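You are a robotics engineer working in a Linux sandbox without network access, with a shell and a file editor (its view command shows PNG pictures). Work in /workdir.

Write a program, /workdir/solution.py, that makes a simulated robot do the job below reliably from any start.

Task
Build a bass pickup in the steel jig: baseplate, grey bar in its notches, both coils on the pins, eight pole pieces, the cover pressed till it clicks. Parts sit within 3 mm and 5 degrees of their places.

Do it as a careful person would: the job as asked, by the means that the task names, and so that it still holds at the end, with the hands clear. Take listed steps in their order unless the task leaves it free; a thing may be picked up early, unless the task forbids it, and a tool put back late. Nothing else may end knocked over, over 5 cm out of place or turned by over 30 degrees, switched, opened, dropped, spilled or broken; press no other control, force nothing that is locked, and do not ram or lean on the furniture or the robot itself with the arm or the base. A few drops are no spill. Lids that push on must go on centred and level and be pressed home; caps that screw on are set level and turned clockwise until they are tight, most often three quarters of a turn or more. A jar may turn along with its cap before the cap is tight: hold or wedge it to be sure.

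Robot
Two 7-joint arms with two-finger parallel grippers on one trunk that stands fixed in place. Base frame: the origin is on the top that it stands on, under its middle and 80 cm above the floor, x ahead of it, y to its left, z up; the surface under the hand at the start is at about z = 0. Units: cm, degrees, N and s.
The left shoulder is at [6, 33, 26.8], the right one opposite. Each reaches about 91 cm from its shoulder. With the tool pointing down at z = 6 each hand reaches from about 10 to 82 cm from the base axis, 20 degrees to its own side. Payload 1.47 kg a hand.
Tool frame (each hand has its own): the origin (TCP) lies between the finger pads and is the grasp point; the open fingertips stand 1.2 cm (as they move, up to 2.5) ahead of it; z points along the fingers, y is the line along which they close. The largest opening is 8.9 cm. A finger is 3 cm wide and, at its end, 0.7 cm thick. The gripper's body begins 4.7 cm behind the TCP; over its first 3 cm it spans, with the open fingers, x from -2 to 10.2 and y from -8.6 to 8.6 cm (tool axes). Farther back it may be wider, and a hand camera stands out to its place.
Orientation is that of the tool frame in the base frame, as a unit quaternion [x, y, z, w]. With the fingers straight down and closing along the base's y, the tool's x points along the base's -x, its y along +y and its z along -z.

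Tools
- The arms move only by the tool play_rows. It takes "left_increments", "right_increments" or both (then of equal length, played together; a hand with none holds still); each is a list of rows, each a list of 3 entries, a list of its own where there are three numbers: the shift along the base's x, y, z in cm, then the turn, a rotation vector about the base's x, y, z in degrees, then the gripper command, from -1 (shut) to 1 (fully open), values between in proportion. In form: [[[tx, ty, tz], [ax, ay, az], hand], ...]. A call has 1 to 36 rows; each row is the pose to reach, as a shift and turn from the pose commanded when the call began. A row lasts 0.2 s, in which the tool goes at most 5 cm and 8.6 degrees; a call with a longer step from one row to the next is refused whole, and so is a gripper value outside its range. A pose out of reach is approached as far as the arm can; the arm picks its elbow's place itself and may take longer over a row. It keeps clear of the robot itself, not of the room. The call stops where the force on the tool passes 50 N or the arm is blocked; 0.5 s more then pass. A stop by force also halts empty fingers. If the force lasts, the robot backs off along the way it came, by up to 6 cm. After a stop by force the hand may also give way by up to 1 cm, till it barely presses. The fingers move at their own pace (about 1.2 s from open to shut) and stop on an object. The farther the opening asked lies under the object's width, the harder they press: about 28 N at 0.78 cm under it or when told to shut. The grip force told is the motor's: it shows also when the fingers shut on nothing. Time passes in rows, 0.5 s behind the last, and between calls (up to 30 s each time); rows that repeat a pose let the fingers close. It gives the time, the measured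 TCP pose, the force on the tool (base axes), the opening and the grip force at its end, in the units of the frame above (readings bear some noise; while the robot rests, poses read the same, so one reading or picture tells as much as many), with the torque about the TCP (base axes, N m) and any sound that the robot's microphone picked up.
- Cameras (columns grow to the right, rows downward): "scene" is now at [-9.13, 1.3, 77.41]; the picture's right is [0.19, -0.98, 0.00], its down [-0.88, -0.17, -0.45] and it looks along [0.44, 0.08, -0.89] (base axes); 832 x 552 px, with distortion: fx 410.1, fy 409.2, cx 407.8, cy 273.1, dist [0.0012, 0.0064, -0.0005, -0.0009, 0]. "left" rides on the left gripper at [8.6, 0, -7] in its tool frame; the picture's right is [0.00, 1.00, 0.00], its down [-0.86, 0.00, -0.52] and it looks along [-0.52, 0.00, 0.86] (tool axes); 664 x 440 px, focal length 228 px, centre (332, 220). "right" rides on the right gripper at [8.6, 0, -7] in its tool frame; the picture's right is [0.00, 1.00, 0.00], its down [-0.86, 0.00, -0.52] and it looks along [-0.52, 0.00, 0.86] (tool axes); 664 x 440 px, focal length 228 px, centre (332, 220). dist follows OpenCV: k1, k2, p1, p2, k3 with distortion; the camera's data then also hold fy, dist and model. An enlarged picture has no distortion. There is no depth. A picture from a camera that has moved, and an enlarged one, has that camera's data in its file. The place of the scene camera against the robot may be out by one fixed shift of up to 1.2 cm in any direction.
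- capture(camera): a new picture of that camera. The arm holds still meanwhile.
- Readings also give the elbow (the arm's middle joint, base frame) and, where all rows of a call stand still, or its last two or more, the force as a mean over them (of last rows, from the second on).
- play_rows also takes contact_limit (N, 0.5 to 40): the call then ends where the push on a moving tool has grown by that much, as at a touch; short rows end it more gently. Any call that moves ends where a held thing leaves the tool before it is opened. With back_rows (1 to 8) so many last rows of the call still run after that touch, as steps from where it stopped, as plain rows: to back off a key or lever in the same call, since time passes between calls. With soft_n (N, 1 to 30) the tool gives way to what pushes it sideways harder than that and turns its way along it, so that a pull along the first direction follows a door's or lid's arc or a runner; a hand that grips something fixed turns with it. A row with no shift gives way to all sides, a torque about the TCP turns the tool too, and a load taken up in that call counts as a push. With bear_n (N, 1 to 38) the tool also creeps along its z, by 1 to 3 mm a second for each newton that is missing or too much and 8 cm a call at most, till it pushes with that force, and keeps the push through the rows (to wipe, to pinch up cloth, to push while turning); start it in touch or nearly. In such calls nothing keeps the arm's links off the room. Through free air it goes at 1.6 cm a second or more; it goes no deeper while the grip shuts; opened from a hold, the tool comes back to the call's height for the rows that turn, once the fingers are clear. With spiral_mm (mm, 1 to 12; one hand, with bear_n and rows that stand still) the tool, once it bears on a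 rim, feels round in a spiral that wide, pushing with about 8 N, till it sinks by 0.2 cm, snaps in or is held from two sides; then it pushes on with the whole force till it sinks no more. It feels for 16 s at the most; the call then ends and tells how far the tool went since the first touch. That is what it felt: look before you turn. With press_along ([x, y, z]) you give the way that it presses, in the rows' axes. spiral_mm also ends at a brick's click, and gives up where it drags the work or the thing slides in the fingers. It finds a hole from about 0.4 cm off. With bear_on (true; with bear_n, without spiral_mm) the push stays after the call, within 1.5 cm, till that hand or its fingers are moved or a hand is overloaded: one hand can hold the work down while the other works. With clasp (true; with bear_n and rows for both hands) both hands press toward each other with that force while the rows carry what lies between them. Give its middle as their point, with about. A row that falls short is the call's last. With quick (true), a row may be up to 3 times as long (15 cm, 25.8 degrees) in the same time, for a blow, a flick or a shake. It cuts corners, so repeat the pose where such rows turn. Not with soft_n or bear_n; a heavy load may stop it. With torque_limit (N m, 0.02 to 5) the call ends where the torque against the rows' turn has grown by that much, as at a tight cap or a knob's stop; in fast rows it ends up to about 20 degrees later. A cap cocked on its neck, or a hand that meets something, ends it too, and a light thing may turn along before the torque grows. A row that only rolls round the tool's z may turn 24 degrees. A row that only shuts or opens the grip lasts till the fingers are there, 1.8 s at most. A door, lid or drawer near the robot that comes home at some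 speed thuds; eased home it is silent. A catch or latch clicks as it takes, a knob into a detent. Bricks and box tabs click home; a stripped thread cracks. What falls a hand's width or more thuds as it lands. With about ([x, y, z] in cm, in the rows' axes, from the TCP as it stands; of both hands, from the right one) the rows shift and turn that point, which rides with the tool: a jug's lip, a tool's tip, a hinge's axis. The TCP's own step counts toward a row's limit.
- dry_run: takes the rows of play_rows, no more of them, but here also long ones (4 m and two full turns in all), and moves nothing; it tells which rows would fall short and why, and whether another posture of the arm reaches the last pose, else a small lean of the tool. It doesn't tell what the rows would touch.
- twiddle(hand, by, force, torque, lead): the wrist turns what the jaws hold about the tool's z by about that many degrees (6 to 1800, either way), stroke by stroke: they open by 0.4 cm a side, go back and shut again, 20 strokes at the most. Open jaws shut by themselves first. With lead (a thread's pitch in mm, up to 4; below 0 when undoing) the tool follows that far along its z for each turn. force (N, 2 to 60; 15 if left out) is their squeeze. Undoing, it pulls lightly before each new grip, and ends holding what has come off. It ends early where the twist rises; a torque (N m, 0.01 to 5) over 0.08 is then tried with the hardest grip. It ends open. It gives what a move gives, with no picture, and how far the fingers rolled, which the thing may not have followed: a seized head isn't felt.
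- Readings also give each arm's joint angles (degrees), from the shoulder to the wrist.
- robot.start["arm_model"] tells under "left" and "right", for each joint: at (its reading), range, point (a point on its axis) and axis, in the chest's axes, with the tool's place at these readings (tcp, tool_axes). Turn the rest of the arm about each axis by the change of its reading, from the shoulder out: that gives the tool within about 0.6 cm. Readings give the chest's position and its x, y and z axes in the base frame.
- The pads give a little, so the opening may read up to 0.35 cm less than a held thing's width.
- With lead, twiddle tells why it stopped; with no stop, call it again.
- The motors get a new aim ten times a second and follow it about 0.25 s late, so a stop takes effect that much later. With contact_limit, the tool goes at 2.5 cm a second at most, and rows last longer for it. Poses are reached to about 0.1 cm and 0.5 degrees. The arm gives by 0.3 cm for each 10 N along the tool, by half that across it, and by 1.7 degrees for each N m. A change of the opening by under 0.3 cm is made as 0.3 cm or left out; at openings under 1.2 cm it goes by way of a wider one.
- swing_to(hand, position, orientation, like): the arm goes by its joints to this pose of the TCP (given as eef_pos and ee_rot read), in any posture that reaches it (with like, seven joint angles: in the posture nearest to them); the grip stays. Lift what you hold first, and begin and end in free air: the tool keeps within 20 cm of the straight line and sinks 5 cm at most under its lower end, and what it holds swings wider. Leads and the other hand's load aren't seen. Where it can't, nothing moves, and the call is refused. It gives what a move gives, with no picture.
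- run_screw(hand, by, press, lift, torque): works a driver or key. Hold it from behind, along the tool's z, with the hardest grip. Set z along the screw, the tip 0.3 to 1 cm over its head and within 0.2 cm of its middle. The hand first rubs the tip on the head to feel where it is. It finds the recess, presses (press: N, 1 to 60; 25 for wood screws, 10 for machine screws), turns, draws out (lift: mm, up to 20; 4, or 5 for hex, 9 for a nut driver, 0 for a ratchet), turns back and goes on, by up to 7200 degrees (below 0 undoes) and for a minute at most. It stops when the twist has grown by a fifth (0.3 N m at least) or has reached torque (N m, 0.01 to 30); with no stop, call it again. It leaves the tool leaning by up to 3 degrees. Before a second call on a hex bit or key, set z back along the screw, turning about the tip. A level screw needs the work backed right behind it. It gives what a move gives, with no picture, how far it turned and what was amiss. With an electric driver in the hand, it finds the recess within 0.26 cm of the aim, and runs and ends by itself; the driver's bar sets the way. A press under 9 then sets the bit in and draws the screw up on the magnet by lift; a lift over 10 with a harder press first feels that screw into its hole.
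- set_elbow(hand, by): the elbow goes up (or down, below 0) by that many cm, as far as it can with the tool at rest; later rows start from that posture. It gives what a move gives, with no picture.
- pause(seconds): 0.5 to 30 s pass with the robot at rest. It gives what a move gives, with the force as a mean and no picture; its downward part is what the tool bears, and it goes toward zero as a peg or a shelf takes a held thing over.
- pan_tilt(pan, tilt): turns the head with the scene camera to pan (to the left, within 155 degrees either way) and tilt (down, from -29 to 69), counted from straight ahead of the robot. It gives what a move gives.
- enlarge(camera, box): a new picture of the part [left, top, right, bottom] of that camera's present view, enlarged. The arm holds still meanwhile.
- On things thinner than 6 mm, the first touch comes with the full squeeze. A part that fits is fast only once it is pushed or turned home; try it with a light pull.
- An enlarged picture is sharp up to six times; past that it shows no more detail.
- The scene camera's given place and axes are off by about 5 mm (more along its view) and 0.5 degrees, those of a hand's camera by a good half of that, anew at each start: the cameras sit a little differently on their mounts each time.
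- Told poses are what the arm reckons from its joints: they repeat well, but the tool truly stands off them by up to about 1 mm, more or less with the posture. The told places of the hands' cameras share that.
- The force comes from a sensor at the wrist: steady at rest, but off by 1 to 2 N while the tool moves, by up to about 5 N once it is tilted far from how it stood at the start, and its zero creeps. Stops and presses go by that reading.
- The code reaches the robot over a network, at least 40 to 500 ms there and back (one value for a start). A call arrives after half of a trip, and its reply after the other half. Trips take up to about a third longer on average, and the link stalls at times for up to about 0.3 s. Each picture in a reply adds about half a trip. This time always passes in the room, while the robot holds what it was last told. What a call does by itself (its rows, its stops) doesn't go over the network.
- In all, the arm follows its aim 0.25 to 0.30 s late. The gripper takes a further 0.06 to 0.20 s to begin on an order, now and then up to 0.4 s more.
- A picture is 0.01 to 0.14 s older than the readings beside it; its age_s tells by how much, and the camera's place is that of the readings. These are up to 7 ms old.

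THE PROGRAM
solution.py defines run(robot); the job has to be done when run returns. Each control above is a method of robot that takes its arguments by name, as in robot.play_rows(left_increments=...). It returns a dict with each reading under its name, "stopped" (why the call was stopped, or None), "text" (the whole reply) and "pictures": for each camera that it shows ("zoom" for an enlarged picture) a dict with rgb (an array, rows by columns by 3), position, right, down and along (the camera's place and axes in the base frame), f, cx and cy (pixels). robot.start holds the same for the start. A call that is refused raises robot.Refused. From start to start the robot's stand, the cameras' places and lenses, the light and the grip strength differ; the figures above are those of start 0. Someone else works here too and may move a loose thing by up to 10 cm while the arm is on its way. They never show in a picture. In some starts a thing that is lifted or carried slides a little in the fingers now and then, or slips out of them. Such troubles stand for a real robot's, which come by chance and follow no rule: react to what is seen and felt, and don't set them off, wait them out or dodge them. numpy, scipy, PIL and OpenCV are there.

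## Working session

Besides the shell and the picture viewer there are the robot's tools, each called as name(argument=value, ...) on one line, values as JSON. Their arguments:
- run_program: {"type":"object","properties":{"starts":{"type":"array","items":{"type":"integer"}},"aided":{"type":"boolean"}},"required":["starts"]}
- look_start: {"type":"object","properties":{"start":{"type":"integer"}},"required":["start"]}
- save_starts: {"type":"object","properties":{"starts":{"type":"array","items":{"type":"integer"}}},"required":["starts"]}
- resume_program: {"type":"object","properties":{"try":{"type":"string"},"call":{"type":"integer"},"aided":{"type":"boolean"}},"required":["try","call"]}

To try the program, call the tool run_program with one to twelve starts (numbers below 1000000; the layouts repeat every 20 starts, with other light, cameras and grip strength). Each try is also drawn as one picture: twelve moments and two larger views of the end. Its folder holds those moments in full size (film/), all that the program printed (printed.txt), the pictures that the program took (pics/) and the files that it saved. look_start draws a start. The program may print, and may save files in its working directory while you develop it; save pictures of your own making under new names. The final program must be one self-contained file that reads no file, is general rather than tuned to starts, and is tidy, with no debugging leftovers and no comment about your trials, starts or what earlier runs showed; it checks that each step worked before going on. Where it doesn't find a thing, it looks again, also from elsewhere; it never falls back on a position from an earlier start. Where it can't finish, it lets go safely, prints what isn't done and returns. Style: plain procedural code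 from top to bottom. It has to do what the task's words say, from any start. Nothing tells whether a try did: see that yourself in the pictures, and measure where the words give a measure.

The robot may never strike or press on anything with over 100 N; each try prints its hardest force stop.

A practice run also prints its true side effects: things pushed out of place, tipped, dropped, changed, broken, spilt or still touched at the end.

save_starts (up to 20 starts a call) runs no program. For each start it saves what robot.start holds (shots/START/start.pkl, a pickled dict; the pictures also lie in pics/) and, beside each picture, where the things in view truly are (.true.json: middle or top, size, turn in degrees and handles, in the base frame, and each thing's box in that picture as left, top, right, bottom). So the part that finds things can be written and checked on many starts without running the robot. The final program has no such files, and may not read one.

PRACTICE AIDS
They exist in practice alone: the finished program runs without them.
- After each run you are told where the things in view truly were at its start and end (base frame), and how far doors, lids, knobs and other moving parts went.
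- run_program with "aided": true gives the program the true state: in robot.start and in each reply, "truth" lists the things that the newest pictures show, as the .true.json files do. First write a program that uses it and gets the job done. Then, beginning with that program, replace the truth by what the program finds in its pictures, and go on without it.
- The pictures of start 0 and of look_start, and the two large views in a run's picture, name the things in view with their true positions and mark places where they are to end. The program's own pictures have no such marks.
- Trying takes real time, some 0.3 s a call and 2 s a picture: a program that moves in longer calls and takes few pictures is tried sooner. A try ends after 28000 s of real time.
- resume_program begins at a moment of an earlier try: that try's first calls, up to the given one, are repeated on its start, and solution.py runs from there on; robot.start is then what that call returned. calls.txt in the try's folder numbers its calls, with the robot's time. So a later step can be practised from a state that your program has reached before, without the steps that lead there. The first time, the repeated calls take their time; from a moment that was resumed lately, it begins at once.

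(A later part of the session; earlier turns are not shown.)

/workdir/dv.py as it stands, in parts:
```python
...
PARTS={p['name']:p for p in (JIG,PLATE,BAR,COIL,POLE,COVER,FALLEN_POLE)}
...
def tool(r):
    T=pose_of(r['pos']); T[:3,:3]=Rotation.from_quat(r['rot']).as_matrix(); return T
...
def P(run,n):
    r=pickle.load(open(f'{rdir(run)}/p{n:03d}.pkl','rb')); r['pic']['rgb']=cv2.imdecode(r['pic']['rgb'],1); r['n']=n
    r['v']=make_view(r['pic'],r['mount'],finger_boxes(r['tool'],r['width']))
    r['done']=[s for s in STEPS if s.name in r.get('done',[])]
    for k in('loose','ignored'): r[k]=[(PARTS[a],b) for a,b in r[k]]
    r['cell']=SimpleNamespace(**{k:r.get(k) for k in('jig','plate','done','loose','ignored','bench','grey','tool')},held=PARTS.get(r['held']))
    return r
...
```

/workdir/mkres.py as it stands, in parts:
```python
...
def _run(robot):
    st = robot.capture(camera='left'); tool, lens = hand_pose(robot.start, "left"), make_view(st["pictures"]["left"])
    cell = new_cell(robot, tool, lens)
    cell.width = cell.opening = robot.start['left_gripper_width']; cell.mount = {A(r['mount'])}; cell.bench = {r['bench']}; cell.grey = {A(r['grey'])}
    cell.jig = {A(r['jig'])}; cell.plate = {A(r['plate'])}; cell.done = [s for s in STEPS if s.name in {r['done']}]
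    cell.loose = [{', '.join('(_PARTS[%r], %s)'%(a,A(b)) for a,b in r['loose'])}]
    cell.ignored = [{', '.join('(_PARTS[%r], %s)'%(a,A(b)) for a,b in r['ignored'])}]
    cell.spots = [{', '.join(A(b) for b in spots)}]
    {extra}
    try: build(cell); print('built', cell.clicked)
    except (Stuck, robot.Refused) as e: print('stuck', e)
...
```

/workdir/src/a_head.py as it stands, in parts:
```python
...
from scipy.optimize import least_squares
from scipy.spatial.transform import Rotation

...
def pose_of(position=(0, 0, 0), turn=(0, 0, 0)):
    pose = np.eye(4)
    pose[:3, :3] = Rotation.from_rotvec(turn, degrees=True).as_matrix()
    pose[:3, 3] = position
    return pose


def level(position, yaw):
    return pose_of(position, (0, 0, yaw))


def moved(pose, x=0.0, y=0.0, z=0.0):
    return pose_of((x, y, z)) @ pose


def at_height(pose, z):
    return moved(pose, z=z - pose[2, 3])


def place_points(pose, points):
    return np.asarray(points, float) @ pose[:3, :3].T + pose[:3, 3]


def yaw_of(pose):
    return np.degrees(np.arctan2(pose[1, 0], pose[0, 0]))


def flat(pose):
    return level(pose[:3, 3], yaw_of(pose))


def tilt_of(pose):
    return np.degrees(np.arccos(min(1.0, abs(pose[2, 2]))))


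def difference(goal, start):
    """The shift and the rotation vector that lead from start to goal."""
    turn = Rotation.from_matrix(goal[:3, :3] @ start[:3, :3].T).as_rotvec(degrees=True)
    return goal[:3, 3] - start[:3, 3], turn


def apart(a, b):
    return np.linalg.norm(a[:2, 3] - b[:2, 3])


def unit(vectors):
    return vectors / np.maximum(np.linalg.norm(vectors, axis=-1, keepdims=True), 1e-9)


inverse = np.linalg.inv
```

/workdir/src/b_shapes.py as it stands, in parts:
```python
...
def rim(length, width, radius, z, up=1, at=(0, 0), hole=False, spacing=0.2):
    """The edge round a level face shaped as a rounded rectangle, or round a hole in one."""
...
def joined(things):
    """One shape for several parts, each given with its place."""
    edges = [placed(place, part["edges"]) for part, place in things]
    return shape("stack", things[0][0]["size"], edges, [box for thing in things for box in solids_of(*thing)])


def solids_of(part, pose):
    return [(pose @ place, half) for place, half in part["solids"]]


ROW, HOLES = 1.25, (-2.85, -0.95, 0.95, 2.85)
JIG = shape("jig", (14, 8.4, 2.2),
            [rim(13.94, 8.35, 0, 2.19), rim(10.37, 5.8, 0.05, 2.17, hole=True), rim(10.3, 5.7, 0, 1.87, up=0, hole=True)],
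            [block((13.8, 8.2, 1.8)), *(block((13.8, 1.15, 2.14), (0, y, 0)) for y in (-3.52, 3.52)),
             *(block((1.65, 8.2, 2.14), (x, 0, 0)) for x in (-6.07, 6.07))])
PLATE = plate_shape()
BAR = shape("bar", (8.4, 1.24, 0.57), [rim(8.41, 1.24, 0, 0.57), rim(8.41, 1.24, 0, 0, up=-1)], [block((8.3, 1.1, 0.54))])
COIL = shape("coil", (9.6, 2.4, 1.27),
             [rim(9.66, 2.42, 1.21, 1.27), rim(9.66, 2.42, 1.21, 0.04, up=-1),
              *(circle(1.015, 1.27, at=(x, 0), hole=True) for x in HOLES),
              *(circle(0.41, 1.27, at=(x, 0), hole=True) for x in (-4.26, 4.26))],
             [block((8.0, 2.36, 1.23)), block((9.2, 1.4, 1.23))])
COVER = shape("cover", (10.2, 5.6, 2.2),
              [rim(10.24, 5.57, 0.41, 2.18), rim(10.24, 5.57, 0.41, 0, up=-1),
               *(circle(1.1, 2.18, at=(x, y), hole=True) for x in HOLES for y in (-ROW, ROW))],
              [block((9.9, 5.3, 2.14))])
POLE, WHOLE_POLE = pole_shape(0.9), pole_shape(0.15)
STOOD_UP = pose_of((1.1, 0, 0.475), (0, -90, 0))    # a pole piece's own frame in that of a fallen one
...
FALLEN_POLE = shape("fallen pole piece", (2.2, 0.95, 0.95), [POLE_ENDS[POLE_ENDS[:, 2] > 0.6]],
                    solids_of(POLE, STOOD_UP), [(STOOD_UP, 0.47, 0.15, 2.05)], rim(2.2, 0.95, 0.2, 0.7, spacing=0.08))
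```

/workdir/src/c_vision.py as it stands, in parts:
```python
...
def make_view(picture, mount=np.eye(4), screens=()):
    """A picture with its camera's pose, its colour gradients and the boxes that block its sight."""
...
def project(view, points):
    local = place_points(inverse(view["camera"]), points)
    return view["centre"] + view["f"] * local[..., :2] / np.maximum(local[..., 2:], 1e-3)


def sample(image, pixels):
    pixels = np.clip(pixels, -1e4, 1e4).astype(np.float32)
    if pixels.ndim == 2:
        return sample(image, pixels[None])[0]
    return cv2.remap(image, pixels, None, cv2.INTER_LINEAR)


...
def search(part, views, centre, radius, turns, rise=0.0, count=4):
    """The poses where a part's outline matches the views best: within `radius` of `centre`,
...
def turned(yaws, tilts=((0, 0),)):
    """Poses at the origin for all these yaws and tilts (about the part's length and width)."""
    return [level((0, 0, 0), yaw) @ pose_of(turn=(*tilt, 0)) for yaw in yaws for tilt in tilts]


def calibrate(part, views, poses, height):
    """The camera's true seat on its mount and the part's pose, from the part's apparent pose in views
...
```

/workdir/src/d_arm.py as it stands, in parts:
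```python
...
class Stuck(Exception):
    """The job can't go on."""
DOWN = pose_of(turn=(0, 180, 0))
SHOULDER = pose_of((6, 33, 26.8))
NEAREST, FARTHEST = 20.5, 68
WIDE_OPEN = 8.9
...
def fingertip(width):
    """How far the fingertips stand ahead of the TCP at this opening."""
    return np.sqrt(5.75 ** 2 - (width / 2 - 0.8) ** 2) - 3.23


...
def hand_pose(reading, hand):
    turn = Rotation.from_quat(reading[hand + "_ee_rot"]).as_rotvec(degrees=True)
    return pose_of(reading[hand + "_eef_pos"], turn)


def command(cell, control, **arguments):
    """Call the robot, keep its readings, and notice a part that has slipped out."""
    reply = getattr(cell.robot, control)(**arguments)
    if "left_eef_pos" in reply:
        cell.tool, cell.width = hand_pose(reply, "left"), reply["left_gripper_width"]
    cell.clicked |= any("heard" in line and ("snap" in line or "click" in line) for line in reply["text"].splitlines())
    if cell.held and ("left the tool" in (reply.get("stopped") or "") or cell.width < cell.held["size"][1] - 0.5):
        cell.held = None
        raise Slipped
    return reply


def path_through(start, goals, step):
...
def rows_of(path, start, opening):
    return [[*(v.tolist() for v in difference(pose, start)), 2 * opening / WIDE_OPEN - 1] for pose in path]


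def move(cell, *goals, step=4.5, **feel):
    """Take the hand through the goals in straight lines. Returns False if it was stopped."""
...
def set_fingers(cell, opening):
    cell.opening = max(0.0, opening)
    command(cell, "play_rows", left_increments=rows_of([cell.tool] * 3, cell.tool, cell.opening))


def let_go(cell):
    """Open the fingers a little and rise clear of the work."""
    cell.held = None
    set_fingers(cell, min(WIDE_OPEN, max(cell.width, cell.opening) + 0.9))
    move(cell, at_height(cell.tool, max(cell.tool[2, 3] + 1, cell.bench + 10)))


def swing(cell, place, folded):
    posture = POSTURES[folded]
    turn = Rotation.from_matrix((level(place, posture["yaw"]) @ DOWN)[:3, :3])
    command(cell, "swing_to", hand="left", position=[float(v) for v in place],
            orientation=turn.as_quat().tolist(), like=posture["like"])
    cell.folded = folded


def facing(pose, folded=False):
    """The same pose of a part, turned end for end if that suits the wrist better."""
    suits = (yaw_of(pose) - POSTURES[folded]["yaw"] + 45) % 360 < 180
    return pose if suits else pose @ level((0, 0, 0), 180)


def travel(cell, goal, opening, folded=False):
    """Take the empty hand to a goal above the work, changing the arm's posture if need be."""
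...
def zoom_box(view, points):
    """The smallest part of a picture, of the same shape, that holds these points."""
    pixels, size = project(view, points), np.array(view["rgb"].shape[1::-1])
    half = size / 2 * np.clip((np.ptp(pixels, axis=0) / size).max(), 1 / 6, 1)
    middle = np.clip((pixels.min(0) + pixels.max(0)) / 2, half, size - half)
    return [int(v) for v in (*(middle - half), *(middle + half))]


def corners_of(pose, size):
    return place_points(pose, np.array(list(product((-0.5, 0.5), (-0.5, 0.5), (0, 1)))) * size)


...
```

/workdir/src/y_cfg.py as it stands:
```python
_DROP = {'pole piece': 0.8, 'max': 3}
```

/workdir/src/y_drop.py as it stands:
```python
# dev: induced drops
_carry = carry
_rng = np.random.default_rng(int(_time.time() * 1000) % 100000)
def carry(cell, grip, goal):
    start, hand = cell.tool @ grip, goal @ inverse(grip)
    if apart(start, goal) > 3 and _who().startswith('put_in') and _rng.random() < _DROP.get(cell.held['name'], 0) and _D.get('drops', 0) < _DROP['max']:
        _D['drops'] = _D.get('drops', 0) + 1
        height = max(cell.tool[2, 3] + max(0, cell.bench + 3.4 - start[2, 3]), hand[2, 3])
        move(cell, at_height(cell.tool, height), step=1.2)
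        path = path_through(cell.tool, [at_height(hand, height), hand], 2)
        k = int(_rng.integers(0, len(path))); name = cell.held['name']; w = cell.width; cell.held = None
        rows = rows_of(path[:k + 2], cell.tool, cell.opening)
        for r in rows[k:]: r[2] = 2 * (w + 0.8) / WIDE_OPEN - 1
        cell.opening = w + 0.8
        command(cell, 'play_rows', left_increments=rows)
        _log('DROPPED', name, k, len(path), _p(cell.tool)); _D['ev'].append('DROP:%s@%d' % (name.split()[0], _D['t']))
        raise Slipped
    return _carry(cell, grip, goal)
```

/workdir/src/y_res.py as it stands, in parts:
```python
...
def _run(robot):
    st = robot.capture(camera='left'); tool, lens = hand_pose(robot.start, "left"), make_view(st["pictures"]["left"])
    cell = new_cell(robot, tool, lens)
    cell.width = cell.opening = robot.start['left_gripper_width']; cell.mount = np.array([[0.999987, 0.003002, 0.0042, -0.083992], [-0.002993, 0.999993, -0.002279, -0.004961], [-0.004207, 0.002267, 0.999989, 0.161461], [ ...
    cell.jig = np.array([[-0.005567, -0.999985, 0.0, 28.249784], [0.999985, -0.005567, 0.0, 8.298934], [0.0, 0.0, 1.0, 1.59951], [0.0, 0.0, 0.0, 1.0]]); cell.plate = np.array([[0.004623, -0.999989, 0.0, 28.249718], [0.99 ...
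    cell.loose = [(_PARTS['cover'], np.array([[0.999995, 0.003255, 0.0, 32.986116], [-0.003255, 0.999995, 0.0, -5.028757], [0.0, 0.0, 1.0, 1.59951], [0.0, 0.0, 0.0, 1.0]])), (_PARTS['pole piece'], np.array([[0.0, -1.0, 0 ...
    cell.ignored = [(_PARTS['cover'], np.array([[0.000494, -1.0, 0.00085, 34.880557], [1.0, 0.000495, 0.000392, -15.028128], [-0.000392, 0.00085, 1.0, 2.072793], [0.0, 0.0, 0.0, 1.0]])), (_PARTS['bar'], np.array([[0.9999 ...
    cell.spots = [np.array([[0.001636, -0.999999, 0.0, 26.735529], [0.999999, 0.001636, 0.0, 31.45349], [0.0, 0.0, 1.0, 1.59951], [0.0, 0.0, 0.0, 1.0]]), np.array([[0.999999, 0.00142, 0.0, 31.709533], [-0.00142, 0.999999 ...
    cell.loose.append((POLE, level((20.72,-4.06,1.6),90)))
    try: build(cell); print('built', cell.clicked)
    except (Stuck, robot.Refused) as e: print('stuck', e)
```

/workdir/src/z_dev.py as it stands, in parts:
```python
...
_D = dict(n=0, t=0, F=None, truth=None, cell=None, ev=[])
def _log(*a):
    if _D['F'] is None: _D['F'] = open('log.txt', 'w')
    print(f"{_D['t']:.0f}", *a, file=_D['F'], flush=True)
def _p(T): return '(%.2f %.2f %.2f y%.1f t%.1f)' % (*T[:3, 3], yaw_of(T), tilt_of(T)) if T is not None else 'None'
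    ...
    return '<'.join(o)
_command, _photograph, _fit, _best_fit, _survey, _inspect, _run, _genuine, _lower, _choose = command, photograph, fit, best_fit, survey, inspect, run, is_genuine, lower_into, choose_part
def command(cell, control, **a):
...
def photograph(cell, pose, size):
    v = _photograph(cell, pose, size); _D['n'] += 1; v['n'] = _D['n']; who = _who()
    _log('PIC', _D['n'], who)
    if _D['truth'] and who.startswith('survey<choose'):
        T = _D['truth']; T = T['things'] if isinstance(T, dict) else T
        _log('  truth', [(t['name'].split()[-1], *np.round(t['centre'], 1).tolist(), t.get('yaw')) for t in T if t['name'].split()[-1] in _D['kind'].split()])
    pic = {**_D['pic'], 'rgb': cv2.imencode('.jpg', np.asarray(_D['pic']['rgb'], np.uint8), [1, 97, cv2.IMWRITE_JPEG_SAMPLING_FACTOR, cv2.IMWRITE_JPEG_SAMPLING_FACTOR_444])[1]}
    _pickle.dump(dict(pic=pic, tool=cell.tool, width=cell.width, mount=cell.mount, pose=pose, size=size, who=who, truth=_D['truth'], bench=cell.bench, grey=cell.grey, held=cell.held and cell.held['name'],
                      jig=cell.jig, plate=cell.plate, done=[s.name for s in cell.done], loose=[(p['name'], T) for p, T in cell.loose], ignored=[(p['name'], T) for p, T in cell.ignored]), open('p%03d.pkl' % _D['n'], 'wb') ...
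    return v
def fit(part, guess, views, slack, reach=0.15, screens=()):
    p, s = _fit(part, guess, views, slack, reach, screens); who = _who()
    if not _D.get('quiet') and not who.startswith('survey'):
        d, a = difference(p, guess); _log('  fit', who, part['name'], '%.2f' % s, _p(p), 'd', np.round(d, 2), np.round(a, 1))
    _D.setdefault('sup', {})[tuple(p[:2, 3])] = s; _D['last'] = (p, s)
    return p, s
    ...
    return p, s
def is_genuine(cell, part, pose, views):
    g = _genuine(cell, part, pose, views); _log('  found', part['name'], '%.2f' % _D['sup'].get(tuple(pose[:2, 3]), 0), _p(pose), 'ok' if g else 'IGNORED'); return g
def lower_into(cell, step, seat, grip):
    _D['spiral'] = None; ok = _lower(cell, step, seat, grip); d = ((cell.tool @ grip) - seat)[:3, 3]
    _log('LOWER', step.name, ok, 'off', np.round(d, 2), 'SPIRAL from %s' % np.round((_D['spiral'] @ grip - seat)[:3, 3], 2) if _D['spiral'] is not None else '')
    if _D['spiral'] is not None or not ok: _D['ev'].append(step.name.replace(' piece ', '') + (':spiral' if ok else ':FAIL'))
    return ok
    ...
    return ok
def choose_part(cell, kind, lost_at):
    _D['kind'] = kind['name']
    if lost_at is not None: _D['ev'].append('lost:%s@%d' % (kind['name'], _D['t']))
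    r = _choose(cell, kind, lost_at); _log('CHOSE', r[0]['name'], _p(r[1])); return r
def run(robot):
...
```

```bash
cd /workdir && cp -r src src_old1 && cat > src/e_find.py <<'E'


# ---------------------------------------------------------------- finding things

LEVEL_SLACK = (0.3, 0.3, 0.5, 0.2, 0.2, 3)
RESTING_SLACK = (0.3, 0.3, 0.01, 0.05, 0.05, 3)
# How far a dropped part may lean on something, about its length and about its width.
LEANS = {"baseplate": (24, 30), "bar": (0, 30), "coil": (24, 30), "cover": (24, 30),
         "pole piece": (0, 0), "fallen pole piece": (0, 36)}


def best_fit(part, guesses, views, slack, reach, screens=()):
    return max((fit(part, guess, views, slack, reach, screens) for guess in guesses), key=lambda found: found[1])


def colour_at(views, pose, points):
    return np.median([sample(view["rgb"], project(view, place_points(pose, points))) for view in views], axis=(0, 1))


def overlook(cell, centre, radius):
    """Views of what lies within `radius` of `centre`, from three places above it."""
    views, height = [], max(centre[2, 3], cell.bench) + 8 + 0.9 * radius
    for shift in ((-2, 0), (2, -5), (6, 0)):
        outward = centre[:2, 3] + shift - SHOULDER[:2, 3]
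        place = SHOULDER[:2, 3] + unit(outward) * np.clip(np.linalg.norm(outward), NEAREST + 2, FARTHEST - 8)
        travel(cell, level((*place, height), 90) @ DOWN, WIDE_OPEN)
        views.append(photograph(cell, level(centre[:3, 3], 0), (2 * radius, 2 * radius, 2.2)))
    return views


def spot_jig(cell):
    """Roughly where the jig stands, as seen from the head."""
    for pan in (0, 25, -25):
        centre = np.array((30 * np.cos(np.radians(pan)), 30 * np.sin(np.radians(pan)) + 4, 1.5))
        command(cell, "pan_tilt", pan=pan, tilt=63)
        whole = make_view(command(cell, "capture", camera="scene")["pictures"]["scene"])
        box = zoom_box(whole, corners_of(pose_of(centre), (30, 50, 3)))
        views = [make_view(command(cell, "enlarge", camera="scene", box=box)["pictures"]["zoom"])]
        pose, support = best_fit(JIG, search(JIG, views, centre, 18, turned(range(0, 180, 3))), views, LEVEL_SLACK, 0.4)
        if support > 0.6:
            return facing(flat(pose))
    raise Stuck("the jig is not in sight")


def measure_jig(cell, rough):
    """See the jig from all sides and feel its height; that also calibrates the hand camera."""
    views, poses = [], []
    for height, turn, side in ((17, 0, 0), (9.5, -90, 0), (10, 0, -7), (10, 0, 7), (9.5, 90, 0), (9.5, 180, 0), (13, 90, 0)):
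        radius = 1.5 if views else 4
        travel(cell, rough @ level((0, side, height), turn) @ DOWN, WIDE_OPEN)
        view = photograph(cell, moved(rough, z=1), JIG["size"] + (radius, radius, -1))
        guesses = search(JIG, [view], rough[:3, 3], radius, turned(yaw_of(rough) + np.array([-2, 0, 2])))
        pose, support = best_fit(JIG, guesses, [view], (0.3, 0.3, 0.4, 0.7, 0.7, 1), 0.3)
        if support > 0.6:
            views.append(view)
            poses.append(pose)
            rough = level(np.mean([pose[:3, 3] for pose in poses], axis=0), yaw_of(pose))
    if len(views) < 5:
        raise Stuck("the jig can't be measured")
    on_rim = moved(rough, z=2.2 + fingertip(6.6)) @ DOWN
    travel(cell, moved(on_rim, z=1.5), 6.6)
    if move(cell, moved(on_rim, z=-1.5), step=0.1, contact_limit=2.5):
        raise Stuck("the jig can't be felt where it is seen")
    cell.bench = cell.tool[2, 3] - fingertip(cell.width) - 2.21
    move(cell, at_height(cell.tool, cell.bench + 10))
    cell.mount, pose = calibrate(JIG, views, poses, cell.bench)
    cell.jig = flat(pose)
    cell.plate = moved(cell.jig, z=1.86)
    cell.grey = colour_at(views, pose, [(x, y, 2.2) for x in (-6, 6) for y in (-3, 0, 3)])


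def follow_jig(cell):
    """Find the jig again after it has been moved."""
    views = overlook(cell, cell.jig, 14)
    guesses = search(JIG, views, cell.jig[:3, 3], 12, turned(yaw_of(cell.jig) + np.arange(-30, 31, 3)))
    jig, support = best_fit(JIG, guesses, views, RESTING_SLACK, 0.3)
    if support < 0.55:
        raise Stuck("the jig is gone")
    cell.jig, cell.plate = flat(jig), flat(jig) @ inverse(cell.jig) @ cell.plate


def built_things(cell):
    return [(JIG, cell.jig), *((step.part, cell.plate @ step.place) for step in cell.done)]


def built_solids(cell):
    return [box for thing in built_things(cell) for box in solids_of(*thing)]


def middle_of(part, pose):
    return solids_of(part, pose)[0][0][:3, 3]


def is_taken(cell, part, pose):
    """Whether a part at this pose would be one that is known already, or lie inside one."""
    middle, things = middle_of(part, pose), [*cell.loose, *cell.others, *built_things(cell)]
    return any(other is part and np.linalg.norm(middle - middle_of(other, place)) < 0.8
               for other, place in [*things, *cell.mistaken]) or \
        any(np.all(np.abs(place_points(inverse(box), middle)) < half + (0.2, 0.2, 0.05))
            for thing in things for box, half in solids_of(*thing))


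def is_genuine(cell, part, pose, views):
    """Tell steel from wood and holes by its colour, and the cover from a finished pickup by its empty holes."""
    if part is COVER and apart(pose, cell.jig) > 4:
        holes, face = (colour_at(views, pose, [(x, y, 2.2) for x in HOLES for y in rows]).sum()
                       for rows in ((-ROW, ROW), (-2.3, 0, 2.3)))
        return holes < 1.3 * face
    top = np.array(list(product((-0.25, 0, 0.25), (-0.2, 0, 0.2), [1]))) * part["size"]
    red, _, blue = colour_at(views, pose, top) / cell.grey
    if part is POLE or part is FALLEN_POLE:
        return red < 1.2 * blue and blue > 0.9
    return part is not BAR or red < 1.11 * blue


def leaning_slack(part):
    return (0.3, 0.3, 0.4, *(0.1 + np.array(LEANS[part["name"]]) / 5), 3)


def sightings(cell, part, views, centre, radius, rise, leaning=False):
    """Poses where the views suggest a part that isn't known yet, each with how well it shows, the best first."""
    roll, pitch = LEANS[part["name"]] if leaning else (0, 0)
    yaws = [90] if part is POLE else range(0, 180, 10 if part is FALLEN_POLE else 5 if leaning else 4)
    turns = turned(yaws, list(product(range(-roll, roll + 1, 12), range(-pitch, pitch + 1, 6))))
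    found = []
    for guess in search(part, views, centre, radius, turns, rise, 40 if part is POLE else 10):
        if not is_taken(cell, part, guess):
            pose, support = fit(part, guess, views, leaning_slack(part) if leaning else LEVEL_SLACK, 0.25, built_solids(cell))
            found.append((pose, support, weakest_side(part, pose, views)))
    return sorted(found, key=lambda one: -one[1] - one[2])


def settled(cell, pose):
    """A pose with the little tilt and height taken out that a part lying flat on the bench can't have."""
    pose = flat(pose) if tilt_of(pose) < 1.5 else pose
    return at_height(flat(pose), cell.bench) if abs(pose[2, 3] - cell.bench) < 0.25 and tilt_of(pose) < 8 else pose


def take_stock(cell):
    """Find the parts on both sides of the jig. Where the flat ones lie, there will be room later."""
    for end in (-19, 19):
        centre = cell.jig @ pose_of((end, 0, 0))
        views = overlook(cell, centre, 14)
        for part in (COVER, PLATE, COIL, BAR, POLE):
            for pose, support, weakest in sightings(cell, part, views, centre[:3, 3], 14, 0.3 if part is POLE else 0.9):
                if support > 0.65 and weakest > 0.4 and not is_taken(cell, part, pose):
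                    if not is_genuine(cell, part, pose, views):
                        cell.others += [(part, pose)] if part is COVER else []
                    elif part is not POLE or abs(pose[2, 3] - cell.bench) < 0.33:
                        cell.loose.append((part, settled(cell, pose)))
    cell.spots = [at_height(flat(pose), cell.bench) for part, pose in cell.loose if part is PLATE or part is COIL]


def confirm(cell, part, guess):
    """Look at a sighting from close by. Returns the part's pose, or None if it is no such part."""
    views = overlook(cell, guess, part["size"][0] / 2 + 1)
    guesses = search(part, views, guess[:3, 3] - (0, 0, 0.6), 1, [at_height(moved(guess, *-guess[:3, 3]), 0)], 1.2, 3)
    pose, support = best_fit(part, [guess, *guesses], views, leaning_slack(part), 0.2, built_solids(cell))
    if support > 0.62 and weakest_side(part, pose, views) > 0.3 and not is_taken(cell, part, pose):
        return settled(cell, pose)
    cell.mistaken.append((part, guess))
    return None


def search_area(cell, kinds, area, just_dropped):
    """Look for a part that isn't on the list in one area, at any height, and list it. Returns whether there is one."""
    area = at_height(area, cell.bench)
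    views = overlook(cell, area, 11)
    for leaning, radius in ((False, 11), (True, 7))[:1 + just_dropped]:
        found = [(part, *one) for part in kinds
                 for one in sightings(cell, part, views, area[:3, 3] - (0, 0, 1.7), radius, 7, leaning)]
        for part, pose, support, weakest in sorted(found, key=lambda one: -one[2] - one[3]):
            if support > 0.5 and weakest > 0.15 and not is_taken(cell, part, pose) and is_genuine(cell, part, pose, views):
                pose = confirm(cell, part, pose)
                if pose is not None:
                    cell.loose.append((part, pose))
                    return True
    return False


def choose_part(cell, kind, needed, lost_at):
    """Take a loose part of a kind off the list: a missing one if it can be found, else the nearest to the jig."""
    kinds = [POLE, FALLEN_POLE] if kind is POLE else [kind]
    listed = [k for k, (part, _) in enumerate(cell.loose) if any(part is one for one in kinds)]
    if not listed or (len(listed) < needed and lost_at is not None):
        near = cell.jig if lost_at is None else lost_at
        areas = sorted((moved(cell.jig, x, y) for x in (0, 18, -14) for y in (0, -20, 20, -38, 38)),
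                       key=lambda area: apart(area, near))
        for area in [near, *areas, moved(near, 3, 3)]:
            if search_area(cell, kinds, area, apart(area, near) < 8):
                return cell.loose.pop()
        cell.mistaken = []
    if not listed:
        raise Stuck(f"no {kind['name']} can be found")
    return cell.loose.pop(min(listed, key=lambda k: apart(cell.loose[k][1], cell.jig)))
E
cat > src/f_job.py <<'E'


# ---------------------------------------------------------------- the steps of the job

def step_of(name, part, place, depth, entry, enough):
    """`place` is the part's seat on the baseplate. The fingertips reach `depth` under the part's top.
    Aimed amiss, it lands `entry` above its seat; it may be let go once it is down to `enough`."""
    return SimpleNamespace(name=name, part=part, place=pose_of(place), depth=depth, entry=entry, enough=enough)


POLE_STEPS = [step_of(f"pole piece {n + 1}", POLE, (x, y, 0.4), 0.9, 1.85, 1.5)
              for n, (x, y) in enumerate(product(HOLES, (-ROW, ROW)))]
STEPS = [step_of("baseplate", PLATE, (0, 0, 0), 1.76, 0.35, 0.5),
         step_of("bar", BAR, (0, 0, 0.4), 0.47, 0.57, 0.28),
         step_of("first coil", COIL, (0, -ROW, 0.99), 0.9, 0.82, 0.4),
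         step_of("second coil", COIL, (0, ROW, 0.99), 0.42, 0.82, 0.62),
         *POLE_STEPS,
         step_of("cover", COVER, (0, 0, 0.4), 1.7, 1.85, 0.35)]
# Ways to grip a part, tried in turn where something is in the fingers' way: how far
# from its middle, turned by how much, and the least depth at which the fingers hold it.
GRASPS = {"baseplate": [(0, 0, 1.55), (3.8, 0, 1.1), (-3.8, 0, 1.1)],
          "bar": [(along, 0, 0.27) for along in (0, -2, 2, -3.5, 3.5)],
          "coil": [(along, 0, 0.25) for along in (0, -2.5, 2.5)],
          "cover": [(along, 0, 0.7) for along in (0, -3, 3)],
          "pole piece": [(0, 0, 0.4), (0, 90, 0.4), (0.9, 0, 0.4), (-0.9, 0, 0.4), (0.9, 90, 0.4), (-0.9, 90, 0.4)],
          "fallen pole piece": [(-1.4, 0, 0.55), (1.4, 0, 0.55), (1.25, 90, 0.4), (-1.25, 90, 0.4)]}


def is_done(cell, step):
    return any(step is other for other in cell.done)


def look_at(cell, part, pose, radius):
    """The pose of a part that should lie within `radius` of `pose`, or None if it doesn't."""
    views = [photograph(cell, pose, part["size"] + (2 * radius, 2 * radius, 0))]
    turns = [turn @ moved(pose, *-pose[:3, 3]) for turn in turned([0] if part is POLE else range(-8, 9, 4))]
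    guesses = [pose, *search(part, views, pose[:3, 3], radius, turns, count=2)]
    seen, support = best_fit(part, guesses, views, RESTING_SLACK, 0.2, built_solids(cell))
    return seen if support > 0.55 else None


def grasp_of(part, pose, along, turn, depth, folded):
    """The part's frame turned to suit the hand, and where the fingertips go. They lean half as much as the part."""
    frame = facing(pose @ level((0, 0, 0), turn), folded)
    tips = pose_of(place_points(frame, (along, 0, part["size"][2] - depth)), difference(frame, flat(frame))[1] / 2)
    return frame, tips @ level((0, 0, 0), yaw_of(frame)) @ pose_of(turn=(0, -3 if part is FALLEN_POLE else 0, 0))


def pick(cell, part, pose, depth):
    """Grip a loose part. Returns its pose in the tool's frame, or None if it isn't there or can't be gripped."""
    folded = apart(pose, SHOULDER) < NEAREST
    above = pose_of((0, 0, max(6.5, cell.bench + 7.5 - pose[2, 3] - part["size"][2]) + depth)) @ DOWN
    travel(cell, grasp_of(part, pose, 0, 0, depth, folded)[1] @ above, part["size"][1] + 0.9, folded)
    pose = look_at(cell, part, pose, 1.0)
    for play, (along, turn, least) in product((0.9, 0.45), GRASPS[part["name"]]):
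        if pose is None:
            break
        width = part["size"][0 if turn else 1]
        frame, tips = grasp_of(part, pose, along, turn, depth, folded)
        grasp = tips @ pose_of((0, 0, fingertip(width))) @ DOWN
        travel(cell, tips @ above, width + play, folded)
        if not move(cell, grasp, step=0.3, contact_limit=3):
            move(cell, moved(cell.tool, z=fingertip(width) - fingertip(cell.width) + 0.08))
        short, aside = cell.tool[2, 3] - grasp[2, 3], apart(cell.tool, grasp)
        seen = look_at(cell, part, pose, 0.5)
        if seen is not None and apart(seen, pose) < 0.4 and short < depth - least and aside < 0.3:
            set_fingers(cell, width - 1.6)
            if not -(0.9 if part is PLATE and along else 0.2) < cell.width - width < 0.2:
                return None
            cell.held, cell.gripped = part, cell.width
            twist = np.eye(4) if part is POLE or not turn else inverse(frame) @ pose
            grip = inverse(cell.tool @ DOWN) @ seen @ inverse(pose) @ frame
            return DOWN @ pose_of(grip[:3, 3] * (1, 0, 1), (0, difference(grip, np.eye(4))[1][1], 0)) @ twist
        pose = seen if seen is not None or short < depth else pose
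    return None


def carry(cell, grip, goal):
    """Lift the held part clear of its neighbours and bring it to `goal`."""
    lowest, hand = corners_of(cell.tool @ grip, cell.held["size"])[:, 2].min(), goal @ inverse(grip)
    height = max(cell.tool[2, 3] + max(1.5, cell.bench + 3.4 - lowest), hand[2, 3])
    if not (move(cell, at_height(cell.tool, height), step=1.2) and move(cell, at_height(hand, height), hand, hand, step=2)):
        raise Stuck(f"the {cell.held['name']} met something on its way")


def measure_grip(cell, part, grip):
    """The held part's pose in the tool's frame, which changes if it slides; None if it isn't seen."""
    expected = cell.tool @ grip
    view = photograph(cell, moved(expected, z=-0.4), part["size"] + (1.5, 1.5, 0.4))
    slack, tips = ((0.04, 0.04, 0.1, 1, 2, 0.1), [0]) if part is WHOLE_POLE else ((0.15, 0.05, 0.1, 0.5, 2, 0.3), [0, -6, 6])
    pose, support = best_fit(part, [expected @ pose_of((x, 0, 0)) for x in (0, -0.1, 0.1)], [view], slack, 0.12)
    if support < 0.7:
        guesses = [moved(expected, z=-slide) @ pose_of(turn=(0, tip, 0)) for slide in np.arange(0, 1, 0.15) for tip in tips]
        pose, support = best_fit(part, [pose, *guesses], [view], slack, 0.15)
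    return inverse(cell.tool) @ pose if support > 0.5 else None


def room_at(cell, part, spot):
    """How far a part at this spot would be from the nearest loose one."""
    outline = place_points(spot, part["edges"][:, :3])[:, :2]
    return min((cdist(outline, place_points(pose, other["edges"][:, :3])[:, :2]).min() for other, pose in cell.loose), default=99)


def set_aside(cell, grip):
    """Put the held part down where another has left room, to take it up afresh."""
    part = cell.held
    spots = [spot for spot in cell.spots if apart(spot, SHOULDER) > NEAREST + 1 and room_at(cell, part, spot) > 2.4]
    if not spots:
        raise Stuck(f"there is no room to put the {part['name']} down")
    spot = min(spots, key=lambda spot: abs(np.cos(np.radians(yaw_of(spot)))))
    hand = spot @ inverse(grip) @ DOWN
    spot = spot if facing(hand, cell.folded) is hand else spot @ level((0, 0, 0), 180)
    carry(cell, grip, moved(spot, z=3.4 if cell.folded else 5.2))
    move(cell, moved(spot, z=-0.5) @ inverse(grip), step=0.2, contact_limit=3)
    pose = at_height(flat(cell.tool @ grip), cell.bench)
    let_go(cell)
    cell.loose.append((part, pose))


def lower_into(cell, step, seat, grip):
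    """Lower the held part into its seat, feeling round for it if it lands on a rim. Returns whether it went in."""
    goal = seat @ inverse(grip)
    if move(cell, moved(goal, z=step.entry + 0.9), moved(goal, z=step.entry + 0.25), step=0.25, contact_limit=4):
        move(cell, at_height(goal, cell.tool[2, 3]), moved(goal, z=-0.3), step=0.1, contact_limit=6)
    if step.enough < cell.tool[2, 3] - goal[2, 3] < step.entry + 0.3:
        command(cell, "play_rows", left_increments=rows_of([cell.tool] * 2, cell.tool, cell.opening),
                bear_n=8, spiral_mm=3, press_along=[0, 0, -1])
    return cell.tool[2, 3] - goal[2, 3] < step.enough and apart(cell.tool, goal) < 0.4


def put_in(cell, step, grip):
    """Bring the held part over its seat, see how it sits in the fingers, and lower it in.
    A fallen pole piece is stood up by turning the hand on its side."""
    part, seat, upright = WHOLE_POLE if step.part is POLE else step.part, cell.plate @ step.place, np.eye(4)
    if cell.held is FALLEN_POLE:
        outward = seat[:2, 3] - SHOULDER[:2, 3]
        seat, upright = level(seat[:3, 3], np.degrees(np.arctan2(outward[1], outward[0])) + 50), STOOD_UP
        carry(cell, grip, level(moved(seat, z=4)[:3, 3], 90))
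        carry(cell, grip, moved(seat, z=6))
    for _ in range(2):
        carry(cell, grip, moved(seat, z=step.entry + 1.3) @ inverse(upright))
        seen = measure_grip(cell, part, grip @ upright)
        if seen is None:
            break
        grip = seen @ inverse(upright)
        if tilt_of(cell.tool @ seen) > 6:
            break
        if lower_into(cell, step, seat, seen):
            if part is COVER:
                move(cell, moved(cell.tool, z=-1.3), step=0.1, contact_limit=30)
            return let_go(cell)
    return set_aside(cell, grip)


def press_cover(cell):
    """Press on both margins of the cover with the fingertips."""
    on_top = cell.plate @ pose_of((0, 0, 2.6 + fingertip(3.9))) @ DOWN
    travel(cell, moved(on_top, z=1.5), 3.9)
    move(cell, moved(on_top, z=-1.5), step=0.1, contact_limit=36)
    let_go(cell)


def inspect(cell, steps):
    """Measure the jig and what it holds anew, and note which of these steps' parts are in their seats."""
    stack = joined([(step.part, step.place) for step in STEPS if is_done(cell, step) or step is steps[0]])
    for _ in range(2):
        views = []
        for side in (-3.5, 3.5):
            travel(cell, cell.jig @ pose_of((2.5, side, 10)) @ DOWN, cell.opening)
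            views.append(photograph(cell, moved(cell.jig, z=2), (14.8, 9.2, 2)))
        jig, support = fit(JIG, cell.jig, views, RESTING_SLACK, 0.25, solids_of(stack, cell.plate))
        if support > 0.55:
            break
        follow_jig(cell)
    else:
        jig = cell.jig
    plate = at_height(flat(jig @ inverse(cell.jig) @ cell.plate), cell.plate[2, 3])
    cell.jig = at_height(flat(jig), cell.bench)
    guesses = [plate @ pose_of((x, 0, 0)) for x in (0, -0.12, 0.12)]
    seen, support = best_fit(stack, guesses, views, (0.1, 0.1, 0.02, 0.05, 0.05, 1), 0.12, solids_of(JIG, cell.jig))
    cell.plate = flat(seen) if support > 0.5 and apart(seen, cell.jig) < 0.3 else plate
    cell.done = [step for step in cell.done if not any(step is other for other in steps)]
    for step in steps:
        if is_seated(cell, step, views):
            cell.done.append(step)


def sits_at(pose, seat):
    shift, turn = difference(facing(pose), seat)
    return np.abs(shift).max() < 0.2 and np.linalg.norm(turn) < 2.5


def is_seated(cell, step, views):
    seat = cell.plate @ step.place
    slack = (0.06, 0.06, 0.15, 0.5, 0.5, 0.1) if step.part is POLE else (0.1, 0.1, 0.15, 1, 1, 1)
    seen, support = fit(step.part, seat, views, slack, 0.15, built_solids(cell))
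    if step.part is POLE:
        top, coil = (colour_at(views, seat, [(r * np.cos(a), r * np.sin(a), z) for a in range(12)])
                     for r, z in ((0.25, 2.2), (0.8, 1.85)))
        support *= top[2] > 1.15 * coil[2]
    return support > 0.6 and sits_at(seen, seat)


def fit_part(cell, step, part, pose):
    """One attempt to take a loose part to its seat. Returns where it is if that is not known for sure."""
    try:
        grip = pick(cell, part, pose, step.depth)
        if grip is None:
            let_go(cell)
            return pose
        awkward = part is FALLEN_POLE and (grip[0, 3] > 0 or grip[0, 0] > -0.9)
        if cell.folded or awkward or tilt_of(cell.tool @ grip) > 5:
            return set_aside(cell, grip)
        put_in(cell, step, grip)
    except Slipped:
        let_go(cell)
    return cell.tool


def build(cell):
    lost_at, setbacks = None, 0
    while len(cell.done) < len(STEPS):
        step, *later = [step for step in STEPS if not is_done(cell, step)]
        part, pose = choose_part(cell, step.part, 1 + sum(other.part is step.part for other in later), lost_at)
        cell.clicked = cell.clicked and step.part is COVER
        if part is step.part and sits_at(pose, cell.plate @ step.place):
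            cell.done.append(step)
        else:
            lost_at = fit_part(cell, step, part, pose)
            if apart(cell.tool, cell.jig) < 9:
                inspect(cell, [step, *(other for other in POLE_STEPS if step.part is POLE and other is not step)])
        if is_done(cell, step):
            lost_at, setbacks = None, 0
        elif (setbacks := setbacks + 1) > 12:
            raise Stuck(f"the {step.name} doesn't go into its place")
    for _ in range(2):
        if not cell.clicked:
            press_cover(cell)
    if not cell.clicked:
        cell.done.pop()
        raise Stuck("the cover doesn't click")


def new_cell(robot, tool, lens):
    """All that is known of the robot and the work."""
    return SimpleNamespace(robot=robot, tool=tool, lens=lens, seat=inverse(tool) @ lens["told"], mount=np.eye(4),
                           width=WIDE_OPEN, opening=WIDE_OPEN, folded=False, held=None, gripped=0.0, clicked=False,
                           bench=0.0, grey=None, jig=None, plate=None,
                           done=[], loose=[], others=[], mistaken=[], spots=[])


def run(robot):
    cell = new_cell(robot, hand_pose(robot.start, "left"), make_view(robot.start["pictures"]["left"]))
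    try:
        rough = spot_jig(cell)
        right = hand_pose(robot.start, "right")
        parked = right.copy()
        parked[:3, 3] = (44, rough[1, 3] - 30, 55)
        command(cell, "play_rows", right_increments=rows_of(path_through(right, [parked], 4.5), right, WIDE_OPEN))
        swing(cell, (*rough[:2, 3], 28), folded=False)
        measure_jig(cell, rough)
        take_stock(cell)
        build(cell)
        print("The pickup is built and its cover has clicked.")
    except (Stuck, robot.Refused) as reason:
        print(f"Stopped: {reason}. Not done:", ", ".join(step.name for step in STEPS if not is_done(cell, step)))
    if cell.held:
        cell.held = None
        move(cell, at_height(cell.tool, 0), step=0.25, contact_limit=3)
        let_go(cell)
    move(cell, at_height(cell.tool, max(cell.tool[2, 3], cell.bench + 22)))
E
python - <<'E'
s=open('/workdir/src/a_head.py').read()
s=s.replace("from scipy.spatial.transform","from scipy.spatial.distance import cdist\nfrom scipy.spatial.transform"); open('/workdir/src/a_head.py','w').write(s)
s=open('/workdir/src/d_arm.py').read()
s=s.replace('cell.width < cell.held["size"][1] - 0.5','cell.width < cell.gripped - 0.5'); open('/workdir/src/d_arm.py','w').write(s)
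s=open('/workdir/src/z_dev.py').read()
s=s.replace("_survey, _inspect","_confirm, _inspect").replace("best_fit, survey, inspect","best_fit, confirm, inspect")
s=s.replace("ignored=[(p['name'], T) for p, T in cell.ignored]","ignored=[(p['name'], T) for p, T in cell.others]")
s=s.replace("who.startswith('survey<choose')","who.startswith('overlook<search') and _D.get('tt') != str(_D['truth'])[:2000] and _D['n'] % 3 == 0")
s=s.replace("not who.startswith('survey')","not who.startswith('sightings')")
old=s[s.index('def is_genuine'):s.index('def lower_into')]
s=s.replace(old,'''_weak = weakest_side
def weakest_side(part, pose, views):
    w = _weak(part, pose, views); _D.setdefault('weak', {})[tuple(pose[:2, 3])] = w; _D['w'] = w; return w
def is_genuine(cell, part, pose, views):
    g = _genuine(cell, part, pose, views); k = tuple(pose[:2, 3]); _log('  found', part['name'], '%.2f/%.2f' % (_D['sup'].get(k, 0), _D['weak'].get(k, 0)), _p(pose), 'ok' if g else 'FAKE'); return g
def confirm(cell, part, guess):
    _D['w'] = -1; p = _confirm(cell, part, guess); _log('CONFIRM', part['name'], 'weak %.2f' % _D['w'], _p(p)); return p
''')
s=s.replace("def choose_part(cell, kind, lost_at)","def choose_part(cell, kind, needed, lost_at)").replace("_choose(cell, kind, lost_at)","_choose(cell, kind, needed, lost_at)")
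open('/workdir/src/z_dev.py','w').write(s)
s=open('/workdir/dv.py').read()
s=s.replace("held=PARTS.get(r['held']))","held=PARTS.get(r['held']),others=r['ignored'],mistaken=[])"); open('/workdir/dv.py','w').write(s)
s=open('/workdir/mkres.py').read()
s=s.replace("cell.ignored = ","cell.others = ").replace("for a,b in r['ignored'])","for a,b in r['ignored'] if a=='cover')"); open('/workdir/mkres.py','w').write(s)
E
grep -h '  pole ' runs/019_start5/log.txt runs/020_start0/log.txt runs/021*/log.txt runs/022*/log.txt | python -c "
import sys,re
R=[(int(l.split()[3]),float(l.split()[4]),float(re.search(r'blue (\S+)',l).group(1))) for l in sys.stdin]
import numpy as np; R=np.array(R)
for k in (0,1): print(k,len(R[R[:,0]==k]),np.percentile(R[R[:,0]==k][:,1:],[0,5,50,95,100],axis=0).T)"
python mkres.py 020_start0 39 "cell.loose.append((POLE, level((20.72,-4.06,1.6),90)))" && echo "_DROP = {'pole piece': 0.7, 'max': 4}" > src/y_cfg.py && ./mk.sh "src/y_drop.py src/y_res.py src/y_cfg.py"
```

```text
0 147 [[0.29  0.53  0.68  0.75  0.79 ]
 [0.01  0.013 0.03  0.08  2.37 ]]
1 149 [[0.73  0.784 0.87  0.92  0.95 ]
 [2.    2.164 3.08  4.186 4.64 ]]
993 final.py
```

resume_program(try="020_start0", call=132, aided=true)

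```text
start 0: the program ran to its end; ended at 1298 s after 604 calls; force stops 0; side effects: none; picture: runs/023_start0/film.png
truly, at the start (base frame, cm): brass baseplate middle [34.7, 31.5, 2.5], turned -90.0 degrees; grey bar middle [20.8, 31.5, 2.6], turned -90.0 degrees; copper coil middle [26.7, 31.5, 2.2], turned -90.0 degrees; copper coil middle [31.7, 21.0, 2.2], turned 0.0 degrees; pole piece middle [20.7, -4.0, 2.7], turned -90.0 degrees; pole piece middle [20.7, -8.2, 2.7], turned -90.0 degrees; pole piece middle [20.7, -12.4, 2.7], turned -90.0 degrees; pole piece middle [20.7, -16.6, 2.7], turned -90.0 degrees; pole piece middle [24.9, -4.0, 2.7], turned -90.0 degrees; pole piece middle [24.9, -8.2, 2.7], turned -90.0 degrees; pole piece middle [24.9, -12.4, 2.7], turned -90.0 degrees; pole piece middle [24.9, -16.6, 2.7], turned -90.0 degrees; black pickup cover middle [33.0, -5.0, 2.7], turned 0.0 degrees; black neck bolt middle [45.0, 34.0, 4.0], turned -98.0 degrees; mahogany trial block middle [45.0, 34.0, 1.8], turned -98.0 degrees; pencil middle [47.5, 17.0, 0.8], turned -82.0 degrees
truly, at the end (base frame, cm): brass baseplate middle [28.3, 8.2, 4.3], turned -90.0 degrees; copper coil middle [27.1, 8.3, 5.0], turned -90.0 degrees; copper coil middle [29.6, 8.3, 5.0], turned -90.0 degrees; pole piece middle [27.1, 5.4, 4.9], turned -92.0 degrees; pole piece middle [20.9, -8.5, 2.7], turned -90.0 degrees; pole piece middle [20.9, -12.7, 2.7], turned -90.0 degrees; pole piece middle [20.9, -16.9, 2.7], turned -90.0 degrees; pole piece middle [29.6, 5.4, 4.9], turned -91.0 degrees; pole piece middle [27.3, -2.0, 2.0], turned 5.0 degrees; pole piece middle [25.1, -12.7, 2.7], turned -90.0 degrees; pole piece middle [25.1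, -16.9, 2.7], turned -90.0 degrees; black pickup cover middle [33.7, -6.1, 2.7], turned -1.0 degrees; pickup assembly board middle [28.4, 8.2, 2.3], turned -90.0 degrees; steel pickup jig middle [28.4, 8.2, 2.7], turned -90.0 degrees; cardboard sheet middle [33.9, 7.9, 0.2], turned -89.0 degrees; brass threaded insert middle [45.6, 3.4, 1.0], turned -70.0 degrees
truly, parts that move: right bench drawer slides from 0 (shut) to 340 (open) mm: 0 at the start, 0 to 0 on the way, 0 at the end
stuck the pole piece 3 doesn't go into its place
t 1297.6 real 1366 pics 187 DROP:pole@307 lost:pole piece@310 lost:pole piece@395 lost:pole piece@478 lost:pole piece@560 lost:pole piece@641 lost:pole piece@722 lost:pole piece@803 lost:pole piece@884 lost:pole piece@966 lost:pole piece@1047 lost:pole piece@1128 lost:pole piece@1216
```

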